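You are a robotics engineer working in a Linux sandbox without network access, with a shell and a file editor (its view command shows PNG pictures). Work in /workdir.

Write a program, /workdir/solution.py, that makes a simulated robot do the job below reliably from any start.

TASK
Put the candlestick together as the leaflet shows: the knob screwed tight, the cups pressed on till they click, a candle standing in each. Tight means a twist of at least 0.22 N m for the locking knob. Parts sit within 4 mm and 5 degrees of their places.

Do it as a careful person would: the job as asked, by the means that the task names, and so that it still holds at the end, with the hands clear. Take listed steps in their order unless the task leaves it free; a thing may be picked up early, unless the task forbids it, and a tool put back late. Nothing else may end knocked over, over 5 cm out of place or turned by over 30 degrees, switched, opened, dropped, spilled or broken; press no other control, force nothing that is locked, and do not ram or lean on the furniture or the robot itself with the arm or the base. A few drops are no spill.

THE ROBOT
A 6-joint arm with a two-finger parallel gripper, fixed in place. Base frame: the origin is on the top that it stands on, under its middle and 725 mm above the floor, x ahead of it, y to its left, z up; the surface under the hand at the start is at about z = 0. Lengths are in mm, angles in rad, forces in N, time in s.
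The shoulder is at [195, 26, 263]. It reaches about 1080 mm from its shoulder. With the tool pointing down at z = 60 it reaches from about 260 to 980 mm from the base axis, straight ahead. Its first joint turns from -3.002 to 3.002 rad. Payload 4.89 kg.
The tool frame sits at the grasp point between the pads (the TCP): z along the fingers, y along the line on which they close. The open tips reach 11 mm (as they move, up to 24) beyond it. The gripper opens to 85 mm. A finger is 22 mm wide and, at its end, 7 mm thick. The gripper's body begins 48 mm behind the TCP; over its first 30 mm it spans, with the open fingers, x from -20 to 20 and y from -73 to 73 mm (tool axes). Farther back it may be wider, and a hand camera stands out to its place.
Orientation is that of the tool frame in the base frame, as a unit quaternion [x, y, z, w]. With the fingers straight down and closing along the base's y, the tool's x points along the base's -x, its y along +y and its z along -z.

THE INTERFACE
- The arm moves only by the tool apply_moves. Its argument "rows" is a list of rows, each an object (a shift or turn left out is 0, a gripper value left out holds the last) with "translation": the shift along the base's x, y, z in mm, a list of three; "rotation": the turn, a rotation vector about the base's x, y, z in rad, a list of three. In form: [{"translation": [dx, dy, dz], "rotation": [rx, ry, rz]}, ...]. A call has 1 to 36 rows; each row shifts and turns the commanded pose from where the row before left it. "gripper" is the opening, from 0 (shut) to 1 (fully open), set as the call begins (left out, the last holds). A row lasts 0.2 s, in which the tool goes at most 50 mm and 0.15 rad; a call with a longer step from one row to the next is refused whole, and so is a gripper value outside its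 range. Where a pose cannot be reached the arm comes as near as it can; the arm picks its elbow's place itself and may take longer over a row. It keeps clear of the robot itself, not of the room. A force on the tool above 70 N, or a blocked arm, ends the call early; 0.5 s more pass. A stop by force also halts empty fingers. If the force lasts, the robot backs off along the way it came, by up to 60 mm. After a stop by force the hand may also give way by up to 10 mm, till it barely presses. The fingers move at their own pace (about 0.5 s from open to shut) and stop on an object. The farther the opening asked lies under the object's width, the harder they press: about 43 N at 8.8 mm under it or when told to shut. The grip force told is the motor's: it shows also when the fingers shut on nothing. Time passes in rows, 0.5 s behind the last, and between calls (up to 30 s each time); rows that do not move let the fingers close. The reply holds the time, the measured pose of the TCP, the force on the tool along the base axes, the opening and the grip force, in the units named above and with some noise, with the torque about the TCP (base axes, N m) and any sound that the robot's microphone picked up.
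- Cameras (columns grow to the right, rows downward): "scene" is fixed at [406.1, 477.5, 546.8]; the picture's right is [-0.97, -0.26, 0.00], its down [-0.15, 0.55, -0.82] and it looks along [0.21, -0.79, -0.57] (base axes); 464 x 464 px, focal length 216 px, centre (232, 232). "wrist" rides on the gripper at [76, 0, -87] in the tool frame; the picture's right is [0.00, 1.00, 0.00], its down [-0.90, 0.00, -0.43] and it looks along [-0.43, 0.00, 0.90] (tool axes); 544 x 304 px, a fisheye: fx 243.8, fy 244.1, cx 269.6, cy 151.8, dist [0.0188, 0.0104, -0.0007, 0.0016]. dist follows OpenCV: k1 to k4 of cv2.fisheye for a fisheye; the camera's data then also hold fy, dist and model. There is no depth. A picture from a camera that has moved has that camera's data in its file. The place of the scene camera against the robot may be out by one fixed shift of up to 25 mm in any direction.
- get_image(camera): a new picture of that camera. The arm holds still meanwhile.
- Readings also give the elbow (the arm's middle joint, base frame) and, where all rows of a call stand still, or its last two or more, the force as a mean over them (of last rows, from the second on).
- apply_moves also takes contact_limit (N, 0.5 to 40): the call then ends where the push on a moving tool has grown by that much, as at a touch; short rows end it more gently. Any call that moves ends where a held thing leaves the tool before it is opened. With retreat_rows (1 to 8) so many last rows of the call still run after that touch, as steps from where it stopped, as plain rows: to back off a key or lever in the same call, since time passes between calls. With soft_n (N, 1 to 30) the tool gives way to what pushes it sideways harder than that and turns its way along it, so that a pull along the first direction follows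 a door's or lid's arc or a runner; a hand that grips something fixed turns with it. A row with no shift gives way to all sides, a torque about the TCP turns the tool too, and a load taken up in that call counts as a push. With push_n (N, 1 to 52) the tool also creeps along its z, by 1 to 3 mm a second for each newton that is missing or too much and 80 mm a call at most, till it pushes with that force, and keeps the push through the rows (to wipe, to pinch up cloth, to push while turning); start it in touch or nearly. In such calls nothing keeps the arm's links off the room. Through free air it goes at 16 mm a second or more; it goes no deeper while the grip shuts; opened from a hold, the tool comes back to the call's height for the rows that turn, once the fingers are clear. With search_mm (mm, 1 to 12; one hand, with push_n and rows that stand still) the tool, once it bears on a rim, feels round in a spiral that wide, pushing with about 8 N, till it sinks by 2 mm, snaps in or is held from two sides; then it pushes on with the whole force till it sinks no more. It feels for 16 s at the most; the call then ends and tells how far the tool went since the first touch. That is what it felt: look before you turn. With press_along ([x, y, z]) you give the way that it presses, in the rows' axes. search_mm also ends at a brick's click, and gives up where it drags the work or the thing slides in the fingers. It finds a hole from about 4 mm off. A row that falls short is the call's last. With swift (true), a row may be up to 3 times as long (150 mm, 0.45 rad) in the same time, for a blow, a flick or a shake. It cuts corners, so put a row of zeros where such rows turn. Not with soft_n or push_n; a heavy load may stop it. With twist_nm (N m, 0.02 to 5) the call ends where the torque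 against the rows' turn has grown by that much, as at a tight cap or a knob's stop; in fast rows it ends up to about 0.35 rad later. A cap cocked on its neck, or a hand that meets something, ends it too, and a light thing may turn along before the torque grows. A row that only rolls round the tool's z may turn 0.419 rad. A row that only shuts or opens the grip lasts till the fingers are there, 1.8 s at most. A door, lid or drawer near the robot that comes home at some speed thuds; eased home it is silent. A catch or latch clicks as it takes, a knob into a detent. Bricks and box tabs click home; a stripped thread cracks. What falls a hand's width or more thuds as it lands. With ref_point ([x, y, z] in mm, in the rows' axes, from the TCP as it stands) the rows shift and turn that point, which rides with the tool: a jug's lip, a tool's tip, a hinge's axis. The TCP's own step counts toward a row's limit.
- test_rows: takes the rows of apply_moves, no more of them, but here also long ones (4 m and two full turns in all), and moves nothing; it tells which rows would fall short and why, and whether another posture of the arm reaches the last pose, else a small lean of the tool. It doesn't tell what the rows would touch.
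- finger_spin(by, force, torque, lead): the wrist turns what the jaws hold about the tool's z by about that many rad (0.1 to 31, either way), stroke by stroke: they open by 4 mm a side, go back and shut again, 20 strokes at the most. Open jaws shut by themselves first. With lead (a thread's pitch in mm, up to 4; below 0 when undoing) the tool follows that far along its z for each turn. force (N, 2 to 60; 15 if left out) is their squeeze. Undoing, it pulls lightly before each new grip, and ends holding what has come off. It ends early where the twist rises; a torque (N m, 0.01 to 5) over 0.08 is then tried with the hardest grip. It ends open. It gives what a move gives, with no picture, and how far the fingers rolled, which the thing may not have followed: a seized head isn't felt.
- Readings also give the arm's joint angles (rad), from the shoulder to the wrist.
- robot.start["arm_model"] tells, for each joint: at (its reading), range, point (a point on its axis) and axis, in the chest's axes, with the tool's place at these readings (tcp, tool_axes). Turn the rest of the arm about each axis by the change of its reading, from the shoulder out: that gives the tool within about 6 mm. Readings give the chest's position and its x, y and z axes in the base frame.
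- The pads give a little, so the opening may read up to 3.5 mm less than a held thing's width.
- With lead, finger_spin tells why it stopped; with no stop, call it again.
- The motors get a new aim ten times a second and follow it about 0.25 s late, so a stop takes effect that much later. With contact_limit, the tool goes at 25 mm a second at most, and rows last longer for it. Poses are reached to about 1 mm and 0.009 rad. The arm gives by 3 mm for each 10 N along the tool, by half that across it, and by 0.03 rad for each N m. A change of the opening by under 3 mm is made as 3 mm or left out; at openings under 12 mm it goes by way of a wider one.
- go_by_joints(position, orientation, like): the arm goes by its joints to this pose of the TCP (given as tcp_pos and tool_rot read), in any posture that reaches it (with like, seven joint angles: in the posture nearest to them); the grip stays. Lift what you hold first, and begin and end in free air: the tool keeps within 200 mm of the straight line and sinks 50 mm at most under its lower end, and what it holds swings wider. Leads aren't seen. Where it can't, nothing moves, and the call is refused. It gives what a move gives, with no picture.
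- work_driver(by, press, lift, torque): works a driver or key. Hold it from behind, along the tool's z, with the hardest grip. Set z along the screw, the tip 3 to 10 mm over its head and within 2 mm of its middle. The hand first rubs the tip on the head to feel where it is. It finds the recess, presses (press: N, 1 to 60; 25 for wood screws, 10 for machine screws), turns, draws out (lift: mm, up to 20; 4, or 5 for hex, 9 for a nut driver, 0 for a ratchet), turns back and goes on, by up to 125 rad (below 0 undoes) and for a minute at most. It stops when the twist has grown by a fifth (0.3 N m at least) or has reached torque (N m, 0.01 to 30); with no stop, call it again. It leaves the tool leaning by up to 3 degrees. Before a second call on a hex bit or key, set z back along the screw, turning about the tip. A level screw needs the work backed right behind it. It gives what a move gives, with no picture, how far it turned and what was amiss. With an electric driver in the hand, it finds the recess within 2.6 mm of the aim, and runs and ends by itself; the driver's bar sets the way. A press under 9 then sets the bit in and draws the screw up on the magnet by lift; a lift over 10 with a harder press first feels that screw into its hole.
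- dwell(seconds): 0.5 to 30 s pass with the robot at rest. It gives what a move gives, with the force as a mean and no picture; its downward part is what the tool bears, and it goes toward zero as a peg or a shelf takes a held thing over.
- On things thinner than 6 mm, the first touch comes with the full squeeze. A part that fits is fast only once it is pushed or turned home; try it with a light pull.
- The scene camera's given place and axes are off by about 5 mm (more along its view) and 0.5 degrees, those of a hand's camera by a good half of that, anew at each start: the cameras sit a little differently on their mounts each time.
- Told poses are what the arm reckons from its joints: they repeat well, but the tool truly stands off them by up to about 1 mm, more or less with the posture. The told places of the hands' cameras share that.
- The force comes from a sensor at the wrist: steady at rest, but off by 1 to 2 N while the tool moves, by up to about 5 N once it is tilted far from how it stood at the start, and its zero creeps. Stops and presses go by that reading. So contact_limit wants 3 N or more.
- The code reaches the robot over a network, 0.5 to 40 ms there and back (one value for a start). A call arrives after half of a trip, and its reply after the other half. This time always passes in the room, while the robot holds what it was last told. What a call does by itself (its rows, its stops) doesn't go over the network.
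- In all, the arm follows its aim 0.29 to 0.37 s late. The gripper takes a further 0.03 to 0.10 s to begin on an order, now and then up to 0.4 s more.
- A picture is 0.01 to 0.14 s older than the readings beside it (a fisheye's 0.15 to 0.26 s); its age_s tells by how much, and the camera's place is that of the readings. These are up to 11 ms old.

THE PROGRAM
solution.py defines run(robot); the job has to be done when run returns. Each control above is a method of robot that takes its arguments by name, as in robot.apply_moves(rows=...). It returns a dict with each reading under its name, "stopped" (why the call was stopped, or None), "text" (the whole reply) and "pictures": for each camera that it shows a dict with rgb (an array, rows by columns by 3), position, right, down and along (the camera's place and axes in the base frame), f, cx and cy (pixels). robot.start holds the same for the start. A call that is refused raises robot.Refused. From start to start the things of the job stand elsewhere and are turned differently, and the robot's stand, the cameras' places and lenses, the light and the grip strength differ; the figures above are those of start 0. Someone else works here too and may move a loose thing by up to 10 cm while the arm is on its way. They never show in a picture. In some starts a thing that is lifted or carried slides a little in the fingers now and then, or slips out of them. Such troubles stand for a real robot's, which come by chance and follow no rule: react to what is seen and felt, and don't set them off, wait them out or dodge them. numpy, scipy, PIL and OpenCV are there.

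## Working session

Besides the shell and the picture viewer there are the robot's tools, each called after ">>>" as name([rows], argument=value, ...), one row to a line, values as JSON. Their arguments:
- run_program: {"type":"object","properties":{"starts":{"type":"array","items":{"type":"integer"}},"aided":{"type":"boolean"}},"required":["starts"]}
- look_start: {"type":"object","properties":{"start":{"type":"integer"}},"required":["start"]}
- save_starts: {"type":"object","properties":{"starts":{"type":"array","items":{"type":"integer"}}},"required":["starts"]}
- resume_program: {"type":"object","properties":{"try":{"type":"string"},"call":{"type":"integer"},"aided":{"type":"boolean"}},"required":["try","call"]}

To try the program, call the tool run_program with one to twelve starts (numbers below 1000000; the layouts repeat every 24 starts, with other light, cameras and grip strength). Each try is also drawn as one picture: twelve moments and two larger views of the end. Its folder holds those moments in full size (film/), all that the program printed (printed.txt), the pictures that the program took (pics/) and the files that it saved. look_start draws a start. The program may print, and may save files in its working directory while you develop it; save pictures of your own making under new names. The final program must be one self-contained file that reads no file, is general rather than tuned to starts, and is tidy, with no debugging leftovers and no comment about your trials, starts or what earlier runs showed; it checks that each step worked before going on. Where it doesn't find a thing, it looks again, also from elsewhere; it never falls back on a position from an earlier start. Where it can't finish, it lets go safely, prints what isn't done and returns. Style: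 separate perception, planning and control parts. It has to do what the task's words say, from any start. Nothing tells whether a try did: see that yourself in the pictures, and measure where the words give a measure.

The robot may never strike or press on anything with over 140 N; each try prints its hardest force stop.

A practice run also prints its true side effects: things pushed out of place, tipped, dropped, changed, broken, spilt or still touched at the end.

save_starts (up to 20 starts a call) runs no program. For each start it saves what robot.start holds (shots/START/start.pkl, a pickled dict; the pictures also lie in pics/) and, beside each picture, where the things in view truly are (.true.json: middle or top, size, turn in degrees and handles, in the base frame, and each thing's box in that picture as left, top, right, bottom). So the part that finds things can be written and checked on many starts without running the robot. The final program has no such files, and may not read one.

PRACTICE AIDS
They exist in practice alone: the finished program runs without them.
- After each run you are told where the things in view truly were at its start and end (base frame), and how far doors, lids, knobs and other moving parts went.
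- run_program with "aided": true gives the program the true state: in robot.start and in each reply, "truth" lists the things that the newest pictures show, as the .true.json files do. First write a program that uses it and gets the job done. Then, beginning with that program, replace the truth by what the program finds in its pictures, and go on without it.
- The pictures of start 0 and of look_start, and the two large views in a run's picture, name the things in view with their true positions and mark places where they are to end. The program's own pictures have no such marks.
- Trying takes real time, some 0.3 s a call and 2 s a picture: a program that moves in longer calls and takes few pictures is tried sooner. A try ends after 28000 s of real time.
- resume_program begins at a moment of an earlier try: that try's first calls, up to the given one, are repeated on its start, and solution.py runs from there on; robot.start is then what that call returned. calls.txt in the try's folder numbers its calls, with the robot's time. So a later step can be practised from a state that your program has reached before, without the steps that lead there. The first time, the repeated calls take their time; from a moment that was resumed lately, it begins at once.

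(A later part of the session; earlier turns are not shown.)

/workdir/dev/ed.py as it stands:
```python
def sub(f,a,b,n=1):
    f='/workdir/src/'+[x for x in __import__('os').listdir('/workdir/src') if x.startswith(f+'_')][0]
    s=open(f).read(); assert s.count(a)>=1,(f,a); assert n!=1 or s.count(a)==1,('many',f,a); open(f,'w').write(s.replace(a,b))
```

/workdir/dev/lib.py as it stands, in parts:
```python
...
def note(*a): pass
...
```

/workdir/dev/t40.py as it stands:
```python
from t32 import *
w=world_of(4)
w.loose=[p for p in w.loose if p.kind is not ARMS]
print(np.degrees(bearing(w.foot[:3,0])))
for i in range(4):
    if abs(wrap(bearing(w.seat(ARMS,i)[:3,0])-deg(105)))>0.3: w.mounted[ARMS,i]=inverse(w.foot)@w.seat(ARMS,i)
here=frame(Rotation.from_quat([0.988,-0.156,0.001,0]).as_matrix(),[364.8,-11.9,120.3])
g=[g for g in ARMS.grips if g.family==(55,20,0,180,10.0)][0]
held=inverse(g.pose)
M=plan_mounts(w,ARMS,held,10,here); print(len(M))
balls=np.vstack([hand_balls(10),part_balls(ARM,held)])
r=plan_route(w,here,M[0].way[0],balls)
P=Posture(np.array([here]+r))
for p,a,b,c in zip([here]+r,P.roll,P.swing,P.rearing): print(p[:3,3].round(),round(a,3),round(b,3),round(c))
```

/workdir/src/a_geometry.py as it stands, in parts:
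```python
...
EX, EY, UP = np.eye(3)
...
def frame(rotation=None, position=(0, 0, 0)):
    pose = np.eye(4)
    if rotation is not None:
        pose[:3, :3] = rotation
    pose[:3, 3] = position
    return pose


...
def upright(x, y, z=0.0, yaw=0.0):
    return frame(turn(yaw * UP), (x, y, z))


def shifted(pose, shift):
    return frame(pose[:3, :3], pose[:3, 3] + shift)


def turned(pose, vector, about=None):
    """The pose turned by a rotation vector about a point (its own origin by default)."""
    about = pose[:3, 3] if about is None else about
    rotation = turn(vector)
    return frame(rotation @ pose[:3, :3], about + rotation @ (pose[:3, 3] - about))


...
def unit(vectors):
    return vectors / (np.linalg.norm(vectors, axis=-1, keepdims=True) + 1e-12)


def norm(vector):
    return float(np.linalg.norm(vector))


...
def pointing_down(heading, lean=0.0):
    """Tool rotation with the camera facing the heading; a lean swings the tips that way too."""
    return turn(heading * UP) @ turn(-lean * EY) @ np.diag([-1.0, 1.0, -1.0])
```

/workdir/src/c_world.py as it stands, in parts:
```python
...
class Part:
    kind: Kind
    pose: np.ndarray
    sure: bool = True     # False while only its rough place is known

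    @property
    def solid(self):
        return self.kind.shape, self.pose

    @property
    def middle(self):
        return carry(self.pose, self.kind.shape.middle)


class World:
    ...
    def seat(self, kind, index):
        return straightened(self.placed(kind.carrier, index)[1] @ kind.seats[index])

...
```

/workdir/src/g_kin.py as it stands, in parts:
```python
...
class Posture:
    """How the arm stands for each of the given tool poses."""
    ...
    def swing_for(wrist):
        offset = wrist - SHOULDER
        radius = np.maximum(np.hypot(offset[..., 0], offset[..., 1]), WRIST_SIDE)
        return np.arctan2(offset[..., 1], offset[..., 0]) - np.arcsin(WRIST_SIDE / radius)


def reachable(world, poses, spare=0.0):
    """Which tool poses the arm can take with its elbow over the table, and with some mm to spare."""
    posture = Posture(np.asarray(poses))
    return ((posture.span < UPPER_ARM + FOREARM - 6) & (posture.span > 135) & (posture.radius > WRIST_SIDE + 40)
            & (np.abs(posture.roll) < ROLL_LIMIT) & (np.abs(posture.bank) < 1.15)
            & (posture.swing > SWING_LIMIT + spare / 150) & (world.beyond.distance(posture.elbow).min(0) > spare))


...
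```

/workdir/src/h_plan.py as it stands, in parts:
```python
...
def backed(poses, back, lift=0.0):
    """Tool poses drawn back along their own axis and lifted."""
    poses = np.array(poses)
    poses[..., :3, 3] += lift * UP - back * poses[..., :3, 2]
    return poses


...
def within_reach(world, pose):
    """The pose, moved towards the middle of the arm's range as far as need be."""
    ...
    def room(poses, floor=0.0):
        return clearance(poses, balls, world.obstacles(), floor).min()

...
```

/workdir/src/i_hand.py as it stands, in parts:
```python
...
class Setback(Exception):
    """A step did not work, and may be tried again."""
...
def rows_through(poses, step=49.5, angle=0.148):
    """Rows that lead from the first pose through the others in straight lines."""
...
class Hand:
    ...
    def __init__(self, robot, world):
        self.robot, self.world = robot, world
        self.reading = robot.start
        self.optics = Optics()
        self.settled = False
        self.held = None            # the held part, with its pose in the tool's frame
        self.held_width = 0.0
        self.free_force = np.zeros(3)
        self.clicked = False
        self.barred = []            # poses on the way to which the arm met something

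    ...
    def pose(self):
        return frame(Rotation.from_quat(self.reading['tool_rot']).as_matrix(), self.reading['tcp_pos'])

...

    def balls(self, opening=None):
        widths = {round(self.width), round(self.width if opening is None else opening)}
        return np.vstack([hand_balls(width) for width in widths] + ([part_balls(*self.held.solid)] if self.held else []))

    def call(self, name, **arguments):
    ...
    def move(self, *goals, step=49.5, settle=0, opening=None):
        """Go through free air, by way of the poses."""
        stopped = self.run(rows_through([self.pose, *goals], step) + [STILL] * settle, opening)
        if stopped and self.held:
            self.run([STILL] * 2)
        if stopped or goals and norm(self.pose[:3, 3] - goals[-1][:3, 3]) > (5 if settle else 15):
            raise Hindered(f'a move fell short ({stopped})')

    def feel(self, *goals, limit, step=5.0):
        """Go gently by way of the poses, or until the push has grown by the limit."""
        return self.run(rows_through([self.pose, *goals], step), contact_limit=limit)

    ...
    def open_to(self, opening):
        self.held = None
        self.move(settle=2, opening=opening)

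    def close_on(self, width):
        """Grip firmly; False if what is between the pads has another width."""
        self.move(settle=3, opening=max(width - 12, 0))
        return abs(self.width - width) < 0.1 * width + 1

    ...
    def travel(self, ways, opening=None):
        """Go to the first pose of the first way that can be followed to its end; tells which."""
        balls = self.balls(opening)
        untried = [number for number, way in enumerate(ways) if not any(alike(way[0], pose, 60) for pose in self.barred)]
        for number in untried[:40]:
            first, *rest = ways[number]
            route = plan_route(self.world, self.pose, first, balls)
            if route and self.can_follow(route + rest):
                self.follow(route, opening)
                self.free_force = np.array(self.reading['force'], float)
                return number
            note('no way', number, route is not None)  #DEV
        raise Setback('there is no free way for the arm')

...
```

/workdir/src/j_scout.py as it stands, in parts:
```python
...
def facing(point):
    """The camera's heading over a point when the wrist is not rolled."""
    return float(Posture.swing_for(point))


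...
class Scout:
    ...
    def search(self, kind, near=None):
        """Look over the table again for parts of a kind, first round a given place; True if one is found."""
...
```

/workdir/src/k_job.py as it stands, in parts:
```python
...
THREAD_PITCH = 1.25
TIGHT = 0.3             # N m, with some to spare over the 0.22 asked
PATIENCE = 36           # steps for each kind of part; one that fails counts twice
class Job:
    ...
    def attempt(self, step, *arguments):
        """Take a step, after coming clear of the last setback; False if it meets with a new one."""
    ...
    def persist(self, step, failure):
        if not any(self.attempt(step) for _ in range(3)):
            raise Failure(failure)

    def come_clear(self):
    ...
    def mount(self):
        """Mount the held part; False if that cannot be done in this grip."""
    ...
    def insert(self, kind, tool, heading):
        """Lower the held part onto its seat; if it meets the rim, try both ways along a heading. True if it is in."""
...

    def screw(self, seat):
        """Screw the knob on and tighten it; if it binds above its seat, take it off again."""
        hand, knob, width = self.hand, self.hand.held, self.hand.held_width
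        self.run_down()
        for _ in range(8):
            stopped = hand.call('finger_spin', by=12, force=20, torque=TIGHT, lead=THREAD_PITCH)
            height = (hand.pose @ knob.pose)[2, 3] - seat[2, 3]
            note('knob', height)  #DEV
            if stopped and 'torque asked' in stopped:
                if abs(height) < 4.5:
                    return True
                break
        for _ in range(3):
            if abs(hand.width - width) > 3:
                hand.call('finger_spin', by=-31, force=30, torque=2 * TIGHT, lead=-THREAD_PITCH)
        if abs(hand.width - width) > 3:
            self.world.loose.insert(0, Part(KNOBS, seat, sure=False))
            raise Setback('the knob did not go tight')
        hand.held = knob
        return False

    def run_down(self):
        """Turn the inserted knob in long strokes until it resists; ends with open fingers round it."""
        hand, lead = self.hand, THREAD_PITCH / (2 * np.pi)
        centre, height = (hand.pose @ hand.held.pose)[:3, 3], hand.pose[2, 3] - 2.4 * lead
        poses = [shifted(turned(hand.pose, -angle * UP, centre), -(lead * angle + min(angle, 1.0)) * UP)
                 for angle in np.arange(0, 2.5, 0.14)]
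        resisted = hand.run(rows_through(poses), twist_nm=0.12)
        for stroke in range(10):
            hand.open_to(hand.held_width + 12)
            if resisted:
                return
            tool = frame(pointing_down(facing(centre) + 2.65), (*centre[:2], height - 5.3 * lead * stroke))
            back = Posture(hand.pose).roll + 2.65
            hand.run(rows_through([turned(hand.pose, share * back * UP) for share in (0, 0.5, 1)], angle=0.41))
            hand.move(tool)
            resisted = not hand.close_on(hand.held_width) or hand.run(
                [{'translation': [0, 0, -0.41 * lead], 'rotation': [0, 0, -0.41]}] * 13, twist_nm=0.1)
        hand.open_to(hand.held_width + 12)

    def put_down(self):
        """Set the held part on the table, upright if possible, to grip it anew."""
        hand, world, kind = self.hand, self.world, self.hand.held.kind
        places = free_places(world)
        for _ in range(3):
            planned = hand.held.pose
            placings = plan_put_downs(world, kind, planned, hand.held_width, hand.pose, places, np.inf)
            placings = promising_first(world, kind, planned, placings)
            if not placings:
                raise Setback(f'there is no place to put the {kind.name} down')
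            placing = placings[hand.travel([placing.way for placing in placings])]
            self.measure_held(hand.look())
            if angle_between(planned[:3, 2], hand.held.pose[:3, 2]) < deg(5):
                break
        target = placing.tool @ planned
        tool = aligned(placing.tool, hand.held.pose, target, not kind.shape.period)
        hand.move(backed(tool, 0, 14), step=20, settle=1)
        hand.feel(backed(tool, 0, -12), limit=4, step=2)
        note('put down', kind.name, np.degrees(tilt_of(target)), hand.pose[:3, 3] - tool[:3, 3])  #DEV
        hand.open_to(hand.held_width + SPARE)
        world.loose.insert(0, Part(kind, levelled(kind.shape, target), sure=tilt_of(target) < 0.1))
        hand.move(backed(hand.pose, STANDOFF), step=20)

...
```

```bash
cd /workdir; cat > dev/knobs.py <<'E'
import re,glob,sys
for D in sorted(glob.glob('/workdir/runs/0[23]*')):
    try: L=open(D+'/log.txt').read().split('\n')
    except: continue
    tw=[i for i,l in enumerate(L) if 'twist_nm' in l]
    if not tw: continue
    last=L[tw[-1]]
    M=re.search(r'M=\[(.*?)\]',last).group(1).split(',')[2]
    row=re.search(r'stopped in row (\d+)',last)
    sp=[re.search(r'rolled: (\S+) \| strokes: (\d+)',l).groups() for l in L if 'finger_spin' in l and 'rolled' in l]
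    car=[l for l in L[tw[-1]:] if '# carrier' in l][:1]
    ins=[l for l in L if '# insert knob' in l][-1:]
    kn=[l.split()[-1] for l in L if '# knob' in l]
    print(D[-12:],len(tw),M,row and row.group(1),sp,ins[0].split()[3],kn,car[0][12:] if car else '')
E
python3 dev/knobs.py
```

```text
020_start128 8  -0.09 9 [('0.122', '2')] 8.28 ['0.99']  3 0.83 [-1.8 -1.0 0.3] [-0.3 0.2 -0.1]
020_start134 8  -0.29 11 [('0.017', '2')] 8.08 ['1.57']  3 0.71 [-2.3 0.5 0.1] [-0.1 0.5 -0.5]
020_start137 8  -0.14 12 [('0.0', '2')] 9.67 ['1.47']  1 0.77 [0.1 0.6 -0.9] [-0.1 -0.5 -0.3]
020_start139 8  -0.24 11 [('0.0', '2')] 8.09 ['0.78']  1 0.79 [-1.4 -0.1 0.1] [-0.0 0.3 0.1]
020_start142 8  -0.15 10 [('0.209', '2')] 8.62 ['1.72']  3 0.82 [-0.3 -0.6 -0.8] [-0.4 -0.2 0.0]
026_start219 8  -0.46 11 [('0.0', '2')] 8.81 ['1.71']  1 0.76 [0.0 0.1 -1.0] [-0.1 -0.6 0.0]
026_start221 8  -0.19 10 [('0.14', '2')] 8.08 ['1.18']  1 0.84 [1.0 -0.9 -1.3] [-0.2 -0.8 -0.1]
026_start223 8  -0.3 10 [('0.0', '2')] 8.19 ['0.69']  1 0.84 [0.6 1.4 -1.1] [0.2 -0.8 0.1]
026_start228 8  -0.14 11 [('0.0', '2')] 8.42 ['1.72']  2 0.83 [-0.9 0.2 -0.8] [0.1 -0.3 0.1]
026_start231 8  -0.1 11 [('0.0', '2')] 8.22 ['1.92']  1 0.69 [0.2 0.5 -0.5] [0.4 0.0 0.1]
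026_start232 8  -0.15 9 [('0.14', '2')] 8.07 ['0.67']  0 0.80 [0.8 0.3 -1.2] [-0.0 -0.6 -0.1]
026_start237 8  -0.23 12 [('0.0', '2')] 11.11 ['2.02']  0 0.84 [0.3 -0.2 -0.8] [-0.1 -0.3 0.0]
026_start238 8  -0.34 11 [('0.0', '2')] 10.38 ['1.38']  3 0.84 [1.2 -0.7 -1.7] [-0.4 -1.2 0.2]
028_start240 8  -0.12 9 [('0.14', '2')] 8.41 ['1.31']  3 0.81 [0.2 -0.5 -1.4] [-0.1 -0.6 -0.2]
028_start241 8  -0.59 11 [('0.017', '2')] 8.24 ['1.24']  3 0.78 [-0.8 -0.1 -0.5] [-0.1 -0.0 0.0]
028_start242 8  -0.16 12 [('0.14', '2')] 11.59 ['1.60']  3 0.85 [-2.1 -0.6 0.4] [-0.3 0.4 -0.2]
028_start244 8  -0.04 11 [('0.14', '2')] 8.45 ['1.55']  3 0.82 [0.8 -0.6 -1.4] [0.2 -0.7 0.4]
028_start246 8  -0.11 9 [('0.14', '2')] 8.41 ['1.11']  2 0.78 [-0.4 0.1 -0.0] [-0.0 0.1 0.2]
028_start249 8  -0.28 11 [('0.0', '2')] 8.27 ['1.37']  2 0.88 [0.0 -0.2 -0.8] [-0.1 -0.3 0.2]
028_start250 8  -0.29 11 [('0.0', '2')] 8.16 ['1.56']  3 0.75 [-0.1 -1.1 -1.4] [-0.1 -0.5 -0.6]
028_start254 8  -0.29 10 [('0.0', '2')] 8.26 ['1.16']  3 0.78 [0.5 -0.4 -1.4] [-0.1 -0.9 -0.1]
029_start275 8  -0.29 11 [('0.0', '2')] 8.14 ['1.24']  3 0.81 [-1.4 0.3 0.1] [-0.2 0.1 0.2]
029_start277 8  -0.3 12 [('0.0', '2')] 10.46 ['1.57']  0 0.69 [-0.5 -1.4 0.0] [-0.3 -0.0 0.3]
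029_start281 8  -0.35 11 [('0.0', '2')] 8.59 ['2.00']  3 0.65 [-0.2 -0.7 -0.1] [0.0 -0.1 0.4]
029_start282 8  -0.15 9 [('0.14', '2')] 8.13 ['1.14']  2 0.81 [0.0 0.1 -0.3] [0.3 -0.3 -0.4]
029_start283 8  -0.19 11 [('0.0', '2')] 8.43 ['1.63']  2 0.82 [-1.6 -0.5 0.7] [-0.0 0.8 0.1]
029_start284 8  0.01 11 [('0.14', '2')] 8.24 ['1.54']  2 0.84 [0.8 0.9 -1.4] [0.2 -0.9 -0.3]
030_start272 8  -0.36 11 [('0.14', '2')] 8.14 ['1.04']  3 0.82 [-0.6 -1.1 -0.6] [-0.1 -0.0 -0.1]
030_start282 8  -0.41 11 [('0.0', '2')] 8.44 ['1.54']  2 0.84 [-1.8 -0.5 0.2] [-0.0 0.2 -0.0]
030_start290 8  -0.35 11 [('0.0', '2')] 8.43 ['1.33']  0 0.77 [-1.4 0.8 -0.4] [-0.1 -0.2 0.3]
030_start297 8  -0.31 11 [('0.244', '2')] 8.21 ['0.71']  0 0.71 [-1.3 -0.2 -0.2] [0.1 0.1 0.3]
030_start300 8  -0.26 11 [('0.0', '2')] 8.34 ['1.15']  2 0.84 [0.4 -1.6 -1.6] [-0.4 -0.8 0.1]
031_start303 8  -0.03 11 [('0.122', '2')] 8.42 ['1.12']  1 0.80 [0.1 0.4 -0.8] [0.1 -0.2 0.3]
031_start305 8  -0.29 10 [('0.0', '2')] 8.34 ['1.95']  3 0.76 [-1.4 -0.5 -0.5] [0.1 0.2 0.4]
031_start308 8  -0.15 9 [('0.14', '2')] 8.28 ['1.68']  3 0.77 [-0.2 0.4 -0.5] [0.0 -0.4 0.0]
031_start311 8  -0.2 11 [('0.0', '2')] 8.78 ['1.38']  3 0.81 [-1.0 -0.5 -0.5] [-0.0 -0.0 0.0]
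031_start314 8  -0.07 11 [('0.14', '2')] 10.16 ['1.36']  2 0.77 [-0.2 -0.8 -0.7] [0.0 -0.2 0.4]
031_start319 8  -0.49 11 [('0.017', '2')] 7.82 ['1.02']  1 0.83 [1.2 1.0 -1.4] [0.3 -0.9 0.1]
032_start335 8  -0.25 11 [('0.0', '2')] 8.28 ['1.08']  2 0.75 [-0.0 -0.8 -1.1] [-0.0 -0.5 0.1]
032_start336 8  -0.3 11 [('0.087', '2')] 8.24 ['1.74']  3 0.71 [-0.6 -0.0 -0.2] [0.2 -0.1 -0.1]
032_start337 8  -0.22 10 [('0.0', '2')] 8.22 ['1.72']  3 0.84 [-0.1 -1.5 -1.1] [-0.1 -0.6 0.2]
032_start346 8  -0.23 10 [('0.209', '2')] 8.47 ['0.66']  3 0.28 [-0.5 -7.4 -0.6] [-0.7 -0.5 -0.3]
032_start349 8  -0.26 10 [('0.0', '2')] 8.04 ['1.84']  2 0.85 [0.8 0.3 -1.2] [-0.1 -0.8 0.1]
032_start352 8  -0.09 9 [('0.14', '2')] 8.16 ['1.16']  2 0.80 [-0.5 -1.4 -0.6] [-0.3 -0.2 0.3]
032_start359 8  -0.23 10 [('0.0', '2')] 8.42 ['1.53']  2 0.75 [-1.9 -0.5 0.1] [-0.3 0.3 0.0]
```

```bash
cd /workdir; for r in 030_start297 020_start142 032_start346; do echo $r; grep -A12 "finger_spin" runs/$r/log.txt | grep "#\|finger" | sed 's/R=.*F=/F=/' | cut -c1-260; grep "twist_nm" runs/$r/log.txt | sed 's/.*M=/M=/' | cut -c1-45; done; ls runs/032_start346; cat runs/032_start346/calls.txt | sed -n 130,136p
```

```text
030_start297
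[228] t=428.8 finger_spin 0 {'by': 12, 'force': 20, 'torque': 0.3, 'lead': 1.25} p=[524.9, -45.7, 137.6] F=[-0.2, -0.6, 0.4] M=[0.08, -0.03, 0.02] w=48.3 g=0.0 stopped=the twist at the wrist rose to the torque asked for mean force: [-0.27, -0.38, 0.29] | finge
   # knob 0.71
   # pick cup (0 10 0 None 26.90) 1 0.82 [0.4 0.8 -0.0] [649.2 -322.5 17.6]
   # at grip [0.5 -0.5 -0.6]
   # SETBACK the grip on the cup is 14 mm wide
M=[0.07, -0.06, 0.04] w=32.4 g=29.5 stopped=N
M=[-0.01, -0.11, 0.05] w=31.6 g=29.5 stopped=
M=[0.04, -0.05, 0.04] w=32.4 g=29.3 stopped=N
M=[0.04, -0.1, 0.04] w=32.7 g=29.5 stopped=No
M=[0.05, 0.01, 0.04] w=32.7 g=30.2 stopped=No
M=[0.01, 0.01, 0.05] w=32.4 g=29.7 stopped=No
M=[0.11, 0.0, 0.05] w=32.1 g=29.6 stopped=Non
M=[0.03, 0.04, -0.31] w=32.7 g=29.4 stopped=s
020_start142
[131] t=358.9 finger_spin 0 {'by': 12, 'force': 20, 'torque': 0.3, 'lead': 1.25} p=[616.7, -121.6, 139.0] F=[-0.9, 0.4, 0.4] M=[-0.05, -0.11, 0.01] w=48.4 g=0.0 stopped=the twist at the wrist rose to the torque asked for mean force: [-0.7, 0.21, 0.42] | finger
   # knob 1.72
   # pick cup (0 10 0 None 26.90) 0 0.76 [0.3 0.7 0.1] [372.2 -158.4 17.5]
   # at grip [-0.2 -0.4 0.4]
M=[0.04, -0.06, 0.05] w=32.0 g=34.4 stopped=N
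M=[0.08, -0.13, 0.06] w=32.8 g=34.8 stopped=N
M=[0.06, -0.15, 0.05] w=32.8 g=35.2 stopped=N
M=[0.01, -0.13, 0.06] w=32.4 g=35.1 stopped=N
M=[0.1, -0.06, 0.05] w=31.6 g=35.1 stopped=No
M=[0.04, -0.07, 0.05] w=32.4 g=34.9 stopped=N
M=[0.01, -0.09, 0.04] w=32.8 g=35.5 stopped=N
M=[-0.06, 0.0, -0.15] w=32.8 g=34.9 stopped=s
032_start346
[134] t=310.1 finger_spin 0 {'by': 12, 'force': 20, 'torque': 0.3, 'lead': 1.25} p=[309.3, -169.2, 137.5] F=[1.8, -0.1, -0.7] M=[0.03, 0.25, 0.0] w=47.2 g=0.0 stopped=the twist at the wrist rose to the torque asked for mean force: [1.66, 0.06, -0.61] | fingers
   # knob 0.66
   # pick cup (0 10 0 None 26.90) 1 0.71 [0.3 0.8 0.1] [557.2 -163.3 17.4]
   # at grip [0.4 -0.1 0.6]
M=[0.01, 0.07, 0.03] w=32.8 g=39.1 stopped=No
M=[-0.02, 0.11, 0.03] w=32.8 g=38.4 stopped=N
M=[0.09, 0.01, 0.05] w=32.0 g=37.6 stopped=No
M=[-0.08, 0.05, 0.04] w=31.6 g=37.8 stopped=N
M=[-0.01, 0.04, 0.04] w=32.4 g=36.5 stopped=N
M=[-0.1, -0.1, 0.05] w=32.8 g=38.7 stopped=No
M=[-0.04, 0.14, 0.06] w=32.8 g=39.3 stopped=N
M=[-0.16, -0.06, -0.23] w=32.4 g=37.3 stopped
calls.txt
film
film.png
log.txt
pics
printed.txt
solution.py
start.pkl
v004.pkl
v007.pkl
v010.pkl
v013.pkl
v016.pkl
v019.pkl
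v022.pkl
v025.pkl
v028.pkl
v034.pkl
v039.pkl
v042.pkl
v048.pkl
v051.pkl
v057.pkl
v060.pkl
v066.pkl
v071.pkl
v074.pkl
v080.pkl
v085.pkl
v088.pkl
v094.pkl
v139.pkl
v145.pkl
v148.pkl
v151.pkl
v154.pkl
v157.pkl
v160.pkl
v163.pkl
v171.pkl
v174.pkl
v177.pkl
v180.pkl
v186.pkl
v193.pkl
v199.pkl
v208.pkl
v214.pkl
v223.pkl
v226.pkl
v229.pkl
v232.pkl
v238.pkl
v245.pkl
v251.pkl
v254.pkl
v263.pkl
v269.pkl
v274.pkl
v277.pkl
v283.pkl
v288.pkl
v291.pkl
v297.pkl
v302.pkl
v305.pkl
v311.pkl
v314.pkl
v317.pkl
v324.pkl
v330.pkl
v333.pkl
v336.pkl
v341.pkl
v344.pkl
v347.pkl
v350.pkl
130 290.1 s apply_moves
131 292.0 s apply_moves
132 295.1 s apply_moves
133 296.4 s apply_moves
134 310.1 s finger_spin
135 311.2 s apply_moves
136 312.9 s apply_moves
```

```bash
cd /workdir; cat > solution.py <<'E'
import numpy as np
def run(robot):
    lead=1.25/(2*np.pi)
    def show(r): print(r['time'],r['torque'],r['joint angles'][-1],r['tcp_pos'],r['stopped'],r['text'].split('\n')[-3:])
    show(robot.start)
    show(robot.apply_moves(rows=[{'translation':[0,0,-0.15*lead],'rotation':[0,0,-0.15]}]*35,twist_nm=0.1))
    show(robot.apply_moves(rows=[{}]*2,gripper=0.52))
    show(robot.finger_spin(by=12,force=20,torque=0.3,lead=1.25))
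    show(robot.apply_moves(rows=[{'translation':[0,0,30]}]*3,gripper=0.6))
E
```

```text
(no output)
```

>>> resume_program(try="032_start346", call=131)

```text
start 346: the program ran to its end; ended at 316 s after 4 calls; force stops 0; side effects: none; picture: runs/034_start346/film.png
truly, at the start (base frame, mm): candlestick foot middle [310.0, -170.0, 57.0], turned -165.0 degrees; candlestick arm middle [348.0, 214.0, 40.0], turned 33.0 degrees; taper candle middle [675.0, -129.0, 54.0], turned -48.0 degrees; candlestick arm middle [371.0, 178.0, 40.0], turned 33.0 degrees; taper candle middle [709.0, -166.0, 54.0], turned -48.0 degrees; candlestick arm middle [394.0, 143.0, 40.0], turned 33.0 degrees; taper candle middle [742.0, -204.0, 54.0], turned -48.0 degrees; candlestick arm middle [416.0, 108.0, 40.0], turned 33.0 degrees; taper candle middle [776.0, -241.0, 54.0], turned -48.0 degrees; candle cup middle [719.0, -358.0, 19.0], turned 95.0 degrees; candle cup middle [624.0, -211.0, 17.0], turned -53.0 degrees; candle cup middle [557.0, -163.0, 18.0], turned 18.0 degrees; candle cup middle [751.0, -83.0, 18.0], turned -1.0 degrees; locking knob middle [253.0, 245.0, 20.0], turned -78.0 degrees; cup holder middle [624.0, -272.0, 12.0], turned -40.0 degrees; candle holder middle [725.0, -185.0, 14.0], turned -48.0 degrees
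truly, at the end (base frame, mm): candlestick foot middle [309.0, -169.0, 57.0], turned -171.0 degrees; candlestick arm middle [299.0, -105.0, 86.0], turned 99.0 degrees; taper candle middle [675.0, -129.0, 54.0], turned -48.0 degrees; candlestick arm middle [245.0, -179.0, 86.0], turned -170.0 degrees; taper candle middle [709.0, -166.0, 54.0], turned -48.0 degrees; candlestick arm middle [320.0, -232.0, 86.0], turned -80.0 degrees; taper candle middle [742.0, -204.0, 54.0], turned -48.0 degrees; candlestick arm middle [373.0, -159.0, 86.0], turned 9.0 degrees; taper candle middle [776.0, -241.0, 54.0], turned -48.0 degrees; candle cup middle [719.0, -358.0, 19.0], turned 95.0 degrees; candle cup middle [624.0, -211.0, 17.0], turned -53.0 degrees; candle cup middle [557.0, -163.0, 18.0], turned 18.0 degrees; candle cup middle [751.0, -83.0, 18.0], turned -1.0 degrees; locking knob middle [309.0, -169.0, 122.0], turned 152.0 degrees; cup holder middle [624.0, -272.0, 12.0], turned -40.0 degrees; arm holder middle [382.0, 159.0, 11.0], turned -57.0 degrees
292.0 [0.0, 0.05, 0.01] -2.648 [310.0, -169.7, 138.3] None ["joints allow a turn about the tool's z of: [5.585, -0.349]", 'chest position: [0.0, -0.1, 263.0]', 'chest axes: [[1.0, 0.0, 0.0], [0.0, 1.0, 0.0], [0.0, 0.0, 1.0]]']
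299.6 [-0.07, 0.21, -0.1] 0.733 [310.2, -170.4, 137.6] stopped in row 24: the torque grew by the amount asked; the commanded pose is now the measured one ['chest position: [0.0, -0.1, 263.0]', 'chest axes: [[1.0, 0.0, 0.0], [0.0, 1.0, 0.0], [0.0, 0.0, 1.0]]', 'stopped in row 24: the torque grew by the amount asked; the commanded pose is now the measured one']
300.9 [0.03, 0.25, 0.0] 0.723 [310.2, -170.4, 137.6] None ["joints allow a turn about the tool's z of: [2.269, -3.665]", 'chest position: [0.0, -0.1, 263.0]', 'chest axes: [[1.0, 0.0, 0.0], [0.0, 1.0, 0.0], [0.0, 0.0, 1.0]]']
314.2 [0.04, 0.33, 0.01] 1.271 [308.7, -169.3, 137.7] the twist at the wrist rose to the torque asked for ['fingers rolled: 0.384', 'strokes: 2', 'stopped: the twist at the wrist rose to the torque asked for']
315.5 [0.06, 0.08, 0.0] 1.269 [308.2, -168.5, 228.1] None ["joints allow a turn about the tool's z of: [1.745, -4.189]", 'chest position: [0.0, -0.1, 263.0]', 'chest axes: [[1.0, 0.0, 0.0], [0.0, 1.0, 0.0], [0.0, 0.0, 1.0]]']
```

```bash
cd /workdir; cat > solution.py <<'E'
import numpy as np
def run(robot):
    lead=1.25/(2*np.pi)
    def show(r): print(r['time'],r['force'],r['torque'],r['joint angles'][-1],r['tcp_pos'],r['grip_width'],r['stopped'])
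    show(robot.start)
    show(robot.apply_moves(rows=[{'translation':[0,0,-0.15*lead],'rotation':[0,0,-0.15]}]*35,twist_nm=0.1))
    show(robot.apply_moves(rows=[{}]*2))
    show(robot.apply_moves(rows=[{'translation':[0,0,-1.5]}]*3+[{}]))
    for k in range(16):
        r=robot.apply_moves(rows=[{'rotation':[0,0,-0.04]},{}]); show(r)
        if r['torque'][2]>0.36: break
    show(robot.apply_moves(rows=[{}]*2))
    show(robot.apply_moves(rows=[{}]*2,gripper=0.52))
    show(robot.apply_moves(rows=[{'translation':[0,0,1.5]}]*3+[{}]))
    show(robot.apply_moves(rows=[{}]*3,gripper=0.24))
    show(robot.apply_moves(rows=[{'translation':[0,0,-1.5]}]*3+[{}]))
    for k in range(14):
        r=robot.apply_moves(rows=[{'rotation':[0,0,0.015]},{}]); show(r)
    show(robot.apply_moves(rows=[{}]*2,gripper=0.52))
    show(robot.apply_moves(rows=[{'translation':[0,0,30]}]*3,gripper=0.6))
E
```

```text
(no output)
```

>>> resume_program(try="032_start346", call=131)

```text
start 346: the program ran to its end; ended at 344 s after 37 calls; force stops 0; side effects: none; picture: runs/035_start346/film.png
truly, at the start (base frame, mm): candlestick foot middle [310.0, -170.0, 57.0], turned -165.0 degrees; candlestick arm middle [348.0, 214.0, 40.0], turned 33.0 degrees; taper candle middle [675.0, -129.0, 54.0], turned -48.0 degrees; candlestick arm middle [371.0, 178.0, 40.0], turned 33.0 degrees; taper candle middle [709.0, -166.0, 54.0], turned -48.0 degrees; candlestick arm middle [394.0, 143.0, 40.0], turned 33.0 degrees; taper candle middle [742.0, -204.0, 54.0], turned -48.0 degrees; candlestick arm middle [416.0, 108.0, 40.0], turned 33.0 degrees; taper candle middle [776.0, -241.0, 54.0], turned -48.0 degrees; candle cup middle [719.0, -358.0, 19.0], turned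 95.0 degrees; candle cup middle [624.0, -211.0, 17.0], turned -53.0 degrees; candle cup middle [557.0, -163.0, 18.0], turned 18.0 degrees; candle cup middle [751.0, -83.0, 18.0], turned -1.0 degrees; locking knob middle [253.0, 245.0, 20.0], turned -78.0 degrees; cup holder middle [624.0, -272.0, 12.0], turned -40.0 degrees; candle holder middle [725.0, -185.0, 14.0], turned -48.0 degrees
truly, at the end (base frame, mm): candlestick foot middle [310.0, -170.0, 57.0], turned -165.0 degrees; candlestick arm middle [293.0, -108.0, 86.0], turned 106.0 degrees; taper candle middle [675.0, -129.0, 54.0], turned -48.0 degrees; candlestick arm middle [248.0, -188.0, 86.0], turned -164.0 degrees; taper candle middle [709.0, -166.0, 54.0], turned -48.0 degrees; candlestick arm middle [328.0, -232.0, 86.0], turned -74.0 degrees; taper candle middle [742.0, -204.0, 54.0], turned -48.0 degrees; candlestick arm middle [372.0, -153.0, 86.0], turned 16.0 degrees; taper candle middle [776.0, -241.0, 54.0], turned -48.0 degrees; candle cup middle [719.0, -358.0, 19.0], turned 95.0 degrees; candle cup middle [624.0, -211.0, 17.0], turned -53.0 degrees; candle cup middle [557.0, -163.0, 18.0], turned 18.0 degrees; candle cup middle [751.0, -83.0, 18.0], turned -1.0 degrees; locking knob middle [310.0, -170.0, 122.0], turned 165.0 degrees; cup holder middle [624.0, -272.0, 12.0], turned -40.0 degrees; arm holder middle [382.0, 159.0, 11.0], turned -57.0 degrees
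 0.26, 0.15] 0.878 [310.2, -170.5, 137.1] 32.4 None
307.8 [-0.6, 2.2, 10.1] [0.09, 0.14, 0.19] 0.916 [310.1, -170.6, 136.8] 32.4 None
309.0 [0.1, 1.9, 8.9] [0.17, 0.25, 0.22] 0.958 [310.0, -170.6, 136.7] 32.4 None
310.1 [0.2, -0.4, 7.3] [0.35, 0.3, 0.21] 0.995 [310.0, -170.6, 136.6] 32.4 None
311.2 [0.7, -0.2, 7.5] [0.31, 0.38, 0.19] 1.035 [310.0, -170.6, 136.4] 32.4 None
312.3 [-1.7, 5.7, 13.5] [-0.27, 0.0, 0.28] 1.079 [310.0, -170.7, 136.3] 32.4 None
313.4 [0.6, 0.5, 5.1] [0.23, 0.19, 0.32] 1.115 [310.0, -170.6, 136.3] 32.4 None
314.5 [-0.9, 4.7, 13.4] [-0.12, 0.19, 0.34] 1.152 [309.9, -170.6, 136.1] 32.4 None
315.7 [0.6, -0.4, 5.2] [0.37, 0.26, 0.36] 1.192 [309.9, -170.6, 136.0] 32.4 None
316.8 [-2.1, 4.4, 13.4] [-0.1, 0.04, 0.37] 1.236 [309.8, -170.6, 135.9] 32.4 None
317.9 [0.0, -0.1, 7.8] [0.4, 0.31, 0.1] 1.243 [309.8, -170.5, 135.8] 32.8 None
320.0 [1.3, 0.7, -0.5] [-0.09, 0.18, 0.03] 1.241 [309.8, -170.6, 135.8] 44.0 None
321.6 [1.0, 1.1, -0.5] [-0.16, 0.14, 0.0] 1.241 [309.7, -170.8, 137.2] 44.0 None
323.1 [-1.7, 5.8, 13.4] [0.02, 0.29, 0.05] 1.243 [309.6, -170.7, 137.3] 32.8 None
324.6 [-2.3, 6.2, 16.9] [-0.21, 0.12, 0.14] 1.241 [309.6, -170.7, 137.1] 32.8 None
325.7 [-0.5, -0.2, 6.9] [0.34, 0.26, -0.11] 1.23 [309.6, -170.7, 136.9] 32.8 None
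326.8 [-1.3, 1.4, 9.6] [0.27, 0.17, -0.21] 1.22 [309.6, -170.7, 136.8] 32.4 None
327.9 [-1.1, 0.8, 9.2] [0.28, 0.23, -0.24] 1.208 [309.5, -170.8, 136.7] 32.4 None
329.1 [-1.2, 3.0, 12.0] [0.12, 0.05, -0.28] 1.194 [309.9, -170.6, 136.5] 32.4 None
330.2 [-1.0, 1.5, 8.1] [0.15, 0.13, -0.28] 1.18 [309.8, -170.7, 136.5] 32.4 None
331.3 [-1.3, 1.8, 8.7] [0.21, 0.14, -0.26] 1.161 [309.8, -170.7, 136.4] 32.4 None
332.4 [-1.1, 1.6, 8.5] [0.24, 0.18, -0.24] 1.148 [309.8, -170.7, 136.4] 32.4 None
333.5 [-1.6, 2.8, 9.4] [0.0, 0.12, -0.11] 1.124 [309.9, -170.6, 136.3] 32.0 None
334.6 [-1.0, 2.5, 8.9] [0.03, 0.21, -0.17] 1.114 [309.9, -170.7, 136.3] 32.0 None
335.8 [-0.6, 2.2, 8.1] [0.07, 0.26, -0.25] 1.096 [309.9, -170.7, 136.2] 32.0 None
336.9 [-0.7, 1.4, 7.4] [0.11, 0.22, -0.24] 1.082 [309.9, -170.6, 136.1] 32.0 None
338.0 [-1.4, 2.5, 9.3] [0.14, 0.31, -0.17] 1.07 [309.9, -170.6, 136.1] 32.0 None
339.1 [-2.3, 5.3, 12.3] [-0.2, 0.07, -0.08] 1.056 [310.0, -170.7, 136.0] 31.6 None
340.2 [-0.7, 3.5, 7.3] [-0.07, 0.09, -0.27] 1.044 [309.9, -170.9, 136.1] 31.6 None
342.4 [0.7, 0.4, -0.7] [-0.04, 0.1, 0.03] 1.042 [309.9, -170.9, 136.0] 44.4 None
343.7 [0.9, -0.5, 0.1] [0.08, 0.14, -0.02] 1.031 [309.9, -170.5, 223.2] 51.2 None
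```

```bash
cd /workdir/dev; cat ed.py; cat > e1.py <<'E'
from ed import sub
s=open('/workdir/src/k_job.py').read()
a=s.index("    def screw(self, seat):"); b=s.index("    def put_down(self):")
new='''    def screw(self, seat):
        """Screw the knob on and tighten it; if it binds above its seat, take it off again."""
        hand, knob, width = self.hand, self.hand.held, self.hand.held_width
        seated = seat[2, 3] - (hand.pose @ knob.pose)[2, 3] + hand.pose[2, 3]
        tight = self.run_down(seated)
        note('knob', hand.pose[2, 3] - seated, tight)  #DEV
        if tight and abs(hand.pose[2, 3] - seated) < 4.5:
            return True
        hand.open_to(width + 12)
        for _ in range(3):
            if abs(hand.width - width) > 3:
                hand.call('finger_spin', by=-31, force=30, torque=3 * TIGHT, lead=-THREAD_PITCH)
        if abs(hand.width - width) > 3:
            self.world.loose.insert(0, Part(KNOBS, seat, sure=False))
            raise Setback('the knob did not go tight')
        hand.held = knob
        return False

    def run_down(self, seated):
        """Turn the inserted knob in strokes, gently near the tool's seated height; True once it is tight."""
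        hand, lead = self.hand, THREAD_PITCH / (2 * np.pi)
        centre, height = (hand.pose @ hand.held.pose)[:3, 3], hand.pose[2, 3] - 2.4 * lead
        poses = [shifted(turned(hand.pose, -angle * UP, centre), -(lead * angle + min(angle, 1.0)) * UP)
                 for angle in np.arange(0, 2.5, 0.14)]
        resisted = hand.run(rows_through(poses), twist_nm=0.12)
        for _ in range(14):
            if not self.grip_back(np.r_[centre[:2], height]):
                return False
            if not resisted:
                count = 13 if height > seated + 3.5 else 36
                pace = 2 * STROKE / count
                resisted = hand.run([{'translation': [0, 0, -pace * lead], 'rotation': [0, 0, -pace]}] * count, twist_nm=0.1)
            elif self.tighten():
                return True
            else:
                resisted = False
            height -= lead * (Posture(hand.pose).roll + STROKE)
        return False

    def grip_back(self, place):
        """Let go of the knob, roll the wrist back and grip again; False if the knob is not between the pads."""
        hand = self.hand
        hand.open_to(hand.held_width + 12)
        back = Posture(hand.pose).roll + STROKE
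        hand.run(rows_through([turned(hand.pose, share * back * UP) for share in (0, 0.5, 1)], angle=0.41))
        hand.move(frame(pointing_down(facing(place) + STROKE), place))
        return hand.close_on(hand.held_width)

    def tighten(self):
        """Turn the knob by small steps, bearing down so that the foot stays; True once three steps took the twist."""
        hand, firm_steps = self.hand, 0
        hand.run(rows_through([hand.pose, backed(hand.pose, -15 * GIVE[2])], step=1.6))
        for _ in range(20):
            hand.run([{'rotation': [0, 0, -0.04]}, STILL])
            firm_steps += hand.twist > TIGHT
            note('twist', hand.twist, hand.load)  #DEV
            if firm_steps == 3:
                return True
        return False

'''
s=s[:a]+new+s[b:]
s=s.replace("TIGHT = 0.3             # N m, with some to spare over the 0.22 asked","TIGHT = 0.28            # N m, with some to spare over the 0.22 asked\nSTROKE = 2.65           # how far the wrist rolls to either side in screwing")
open('/workdir/src/k_job.py','w').write(s)
sub('i','''        self.free_force = np.zeros(3)
''','''        self.free_force, self.free_twist = np.zeros(3), 0.0
''')
sub('i','''    def balls(self, opening=None):''','''    @property
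    def twist(self):
        """The torque about the upright beyond what the tool felt in free air."""
        return self.reading['torque'][2] - self.free_twist

    def balls(self, opening=None):''')
sub('i','''                self.free_force = np.array(self.reading['force'], float)
''','''                self.free_force, self.free_twist = np.array(self.reading['force'], float), self.reading['torque'][2]
''')
E
python3 e1.py; grep -h "^\[.*\] t=.* {} \|gripper" /workdir/runs/032*/log.txt | grep -v "w=3[12]" | sed 's/.*M=\[[^,]*, [^,]*, \([^]]*\)\].*/\1/' | sort -n | uniq -c
```

```text
def sub(f,a,b,n=1):
    f='/workdir/src/'+[x for x in __import__('os').listdir('/workdir/src') if x.startswith(f+'_')][0]
    s=open(f).read(); assert s.count(a)>=1,(f,a); assert n!=1 or s.count(a)==1,('many',f,a); open(f,'w').write(s.replace(a,b))
      2 -0.18
      1 -0.15
      1 -0.12
      3 -0.11
      3 -0.1
      1 -0.09
      8 -0.08
     10 -0.07
     14 -0.06
     11 -0.05
     28 -0.04
     57 -0.03
    109 -0.02
    186 -0.01
    269 0.0
    217 0.01
     83 0.02
     13 0.03
     11 0.04
      3 0.05
      4 0.06
      3 0.07
      1 0.08
      1 0.09
      2 0.1
      2 0.11
      1 0.16
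      1 0.17
      1 0.18
      1 0.19
```

```bash
cd /workdir/dev; cat > e2.py <<'E'
from ed import sub
sub('i','''        self.free_force, self.free_twist = np.zeros(3), 0.0
''','''        self.free_force = np.zeros(3)
''')
sub('i','''        """The torque about the upright beyond what the tool felt in free air."""
        return self.reading['torque'][2] - self.free_twist
''','''        """The torque on the tool about the upright."""
        return float(self.reading['torque'][2])
''')
sub('i','''                self.free_force, self.free_twist = np.array(self.reading['force'], float), self.reading['torque'][2]
''','''                self.free_force = np.array(self.reading['force'], float)
''')
sub('h','''    """The pose, moved towards the middle of the arm's range as far as need be."""
    outward = unit((pose[:3, 3] - SHOULDER) * [1, 1, 0])
    inward = outward * np.sign(500 - norm((pose[:3, 3] - SHOULDER)[:2]))
    steps = sorted(product(range(0, 400, 10), range(0, 300, 20)), key=norm)
    options = np.array([shifted(pose, radial * inward + sideways * np.cross(UP, outward)) for radial, sideways in steps])
    return options[reachable(world, options, EASE).argmax()]
''','''    """The pose, moved towards the middle of the arm's range as far as need be; the wrist stays as it is."""
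    posture = Posture(pose)
    outward = unit((pose[:3, 3] - SHOULDER) * [1, 1, 0])
    inward = outward * np.sign(500 - norm((pose[:3, 3] - SHOULDER)[:2]))
    steps = sorted(product(range(0, 400, 10), range(0, 300, 20)), key=norm)
    shifts = np.array(steps) @ [inward, np.cross(UP, outward)]
    swings = Posture.swing_for(posture.wrist + shifts) - posture.swing
    options = np.array([shifted(turned(pose, swing * UP, posture.wrist), shift) for swing, shift in zip(swings, shifts)])
    return options[reachable(world, options, EASE).argmax()]
''')
sub('h','''    if len(direct) < 7 and room(direct) > least:
''','''    if len(direct) < 7 and reachable(world, direct[1:]).all() and room(direct) > least:
''')
sub('k','''        self.entangled = False      # True after a setback, until the hand has come clear
''','''        self.setbacks = 0           # how many steps in a row have failed
''')
sub('k','''            if self.entangled:
                self.entangled = False
                self.come_clear()
            step(*arguments)
        except (Setback, self.hand.robot.Refused) as setback:
            print(f'Setback: {setback}.')
            note('SETBACK', setback)  #DEV
            self.entangled = True
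            if isinstance(setback, Lost):
                self.missing = setback.part
        return not self.entangled
''','''            if self.setbacks:
                self.come_clear()
            step(*arguments)
            self.setbacks = 0
        except (Setback, self.hand.robot.Refused) as setback:
            print(f'Setback: {setback}.')
            note('SETBACK', setback)  #DEV
            self.setbacks += 1
            if isinstance(setback, Lost):
                self.missing = setback.part
        return not self.setbacks
''')
sub('k','''        if hand.held and not self.mount():
            self.put_down()
''','''        if hand.held and (self.setbacks % 3 == 2 or not self.mount()):
            self.put_down()
''')
sub('k','''    def withdraw(self):
        """Set down anything that is still held, and take the hand up and clear."""
        hand = self.hand
        if hand.held:
            self.put_down()
        poses = [backed(hand.pose, 0, max(height - hand.pose[2, 3], 0)) for height in (330, 260)]
        hand.travel([[within_reach(self.world, pose)] for pose in poses])

    def finish(self):
        self.persist(self.withdraw, 'the hand could not be taken clear')
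''','''    def let_go(self):
        """Lower the held part straight down until it rests on something, and leave it there."""
        hand = self.hand
        hand.feel(backed(hand.pose, 0, -hand.pose[2, 3]), limit=5)
        hand.open_to(hand.held_width + SPARE)
        hand.feel(backed(hand.pose, STANDOFF), limit=15)

    def withdraw(self):
        hand = self.hand
        poses = [backed(hand.pose, 0, max(height - hand.pose[2, 3], 0)) for height in (330, 260)]
        hand.travel([[within_reach(self.world, pose)] for pose in poses])

    def finish(self):
        """Set down anything that is still held, and take the hand up and clear."""
        for step in (self.put_down, self.put_down, self.let_go):
            if self.hand.held:
                self.attempt(step)
        self.persist(self.withdraw, 'the hand could not be taken clear')
''')
E
python3 e2.py; python3 t40.py | head -8; sed -n 1,105p ../src/a_geometry.py
```

```text
-165.0
1
[365. -12. 120.] 2.96 -0.494 48
[365. -12. 140.] 2.96 -0.494 81
[425. -14. 207.] 2.96 -0.415 77
[422. -29. 207.] 2.784 -0.458 79
[418. -44. 207.] 2.608 -0.503 82
[413. -59. 207.] 2.431 -0.549 85
"""Assemble the candlestick: four arms into the foot, the knob, four cups, four candles.

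Lengths are in mm and angles in rad.  A pose is a 4 x 4 matrix in the base frame.
"""
import re
from collections import deque
from dataclasses import dataclass
from functools import lru_cache
from itertools import product

import cv2
import numpy as np
from scipy.ndimage import gaussian_filter, maximum_filter
from scipy.spatial.transform import Rotation

# ======================================================================================
# Geometry
# ======================================================================================

EX, EY, UP = np.eye(3)
deg = np.radians


def frame(rotation=None, position=(0, 0, 0)):
    pose = np.eye(4)
    if rotation is not None:
        pose[:3, :3] = rotation
    pose[:3, 3] = position
    return pose


def turn(vector):
    return Rotation.from_rotvec(vector).as_matrix()


def turn_vector(rotation):
    return Rotation.from_matrix(rotation).as_rotvec()


def upright(x, y, z=0.0, yaw=0.0):
    return frame(turn(yaw * UP), (x, y, z))


def shifted(pose, shift):
    return frame(pose[:3, :3], pose[:3, 3] + shift)


def turned(pose, vector, about=None):
    """The pose turned by a rotation vector about a point (its own origin by default)."""
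    about = pose[:3, 3] if about is None else about
    rotation = turn(vector)
    return frame(rotation @ pose[:3, :3], about + rotation @ (pose[:3, 3] - about))


def inverse(pose):
    return frame(pose[:3, :3].T, -pose[:3, :3].T @ pose[:3, 3])


def carry(pose, points):
    return np.asarray(points, float) @ pose[:3, :3].T + pose[:3, 3]


def unit(vectors):
    return vectors / (np.linalg.norm(vectors, axis=-1, keepdims=True) + 1e-12)


def norm(vector):
    return float(np.linalg.norm(vector))


def wrap(angle):
    return (angle + np.pi) % (2 * np.pi) - np.pi


def bearing(vector):
    return float(np.arctan2(vector[1], vector[0]))


def level(yaw):
    return np.array([np.cos(yaw), np.sin(yaw), 0.0])


def angle_between(a, b):
    return float(np.arccos(np.clip(unit(a) @ unit(b), -1, 1)))


def alike(first, second, distance):
    """Whether two poses are within a distance of each other and turned much the same."""
    return norm(first[:3, 3] - second[:3, 3]) < distance and norm(first[:3, :3] - second[:3, :3]) < 0.3


def tilt_of(pose):
    return angle_between(pose[:3, 2], UP)


def straightened(pose, about=None):
    """The pose turned the shortest way so that its z points up."""
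    return turned(pose, unit(np.cross(pose[:3, 2], UP)) * tilt_of(pose), about)


def pointing_down(heading, lean=0.0):
    """Tool rotation with the camera facing the heading; a lean swings the tips that way too."""
    return turn(heading * UP) @ turn(-lean * EY) @ np.diag([-1.0, 1.0, -1.0])
```

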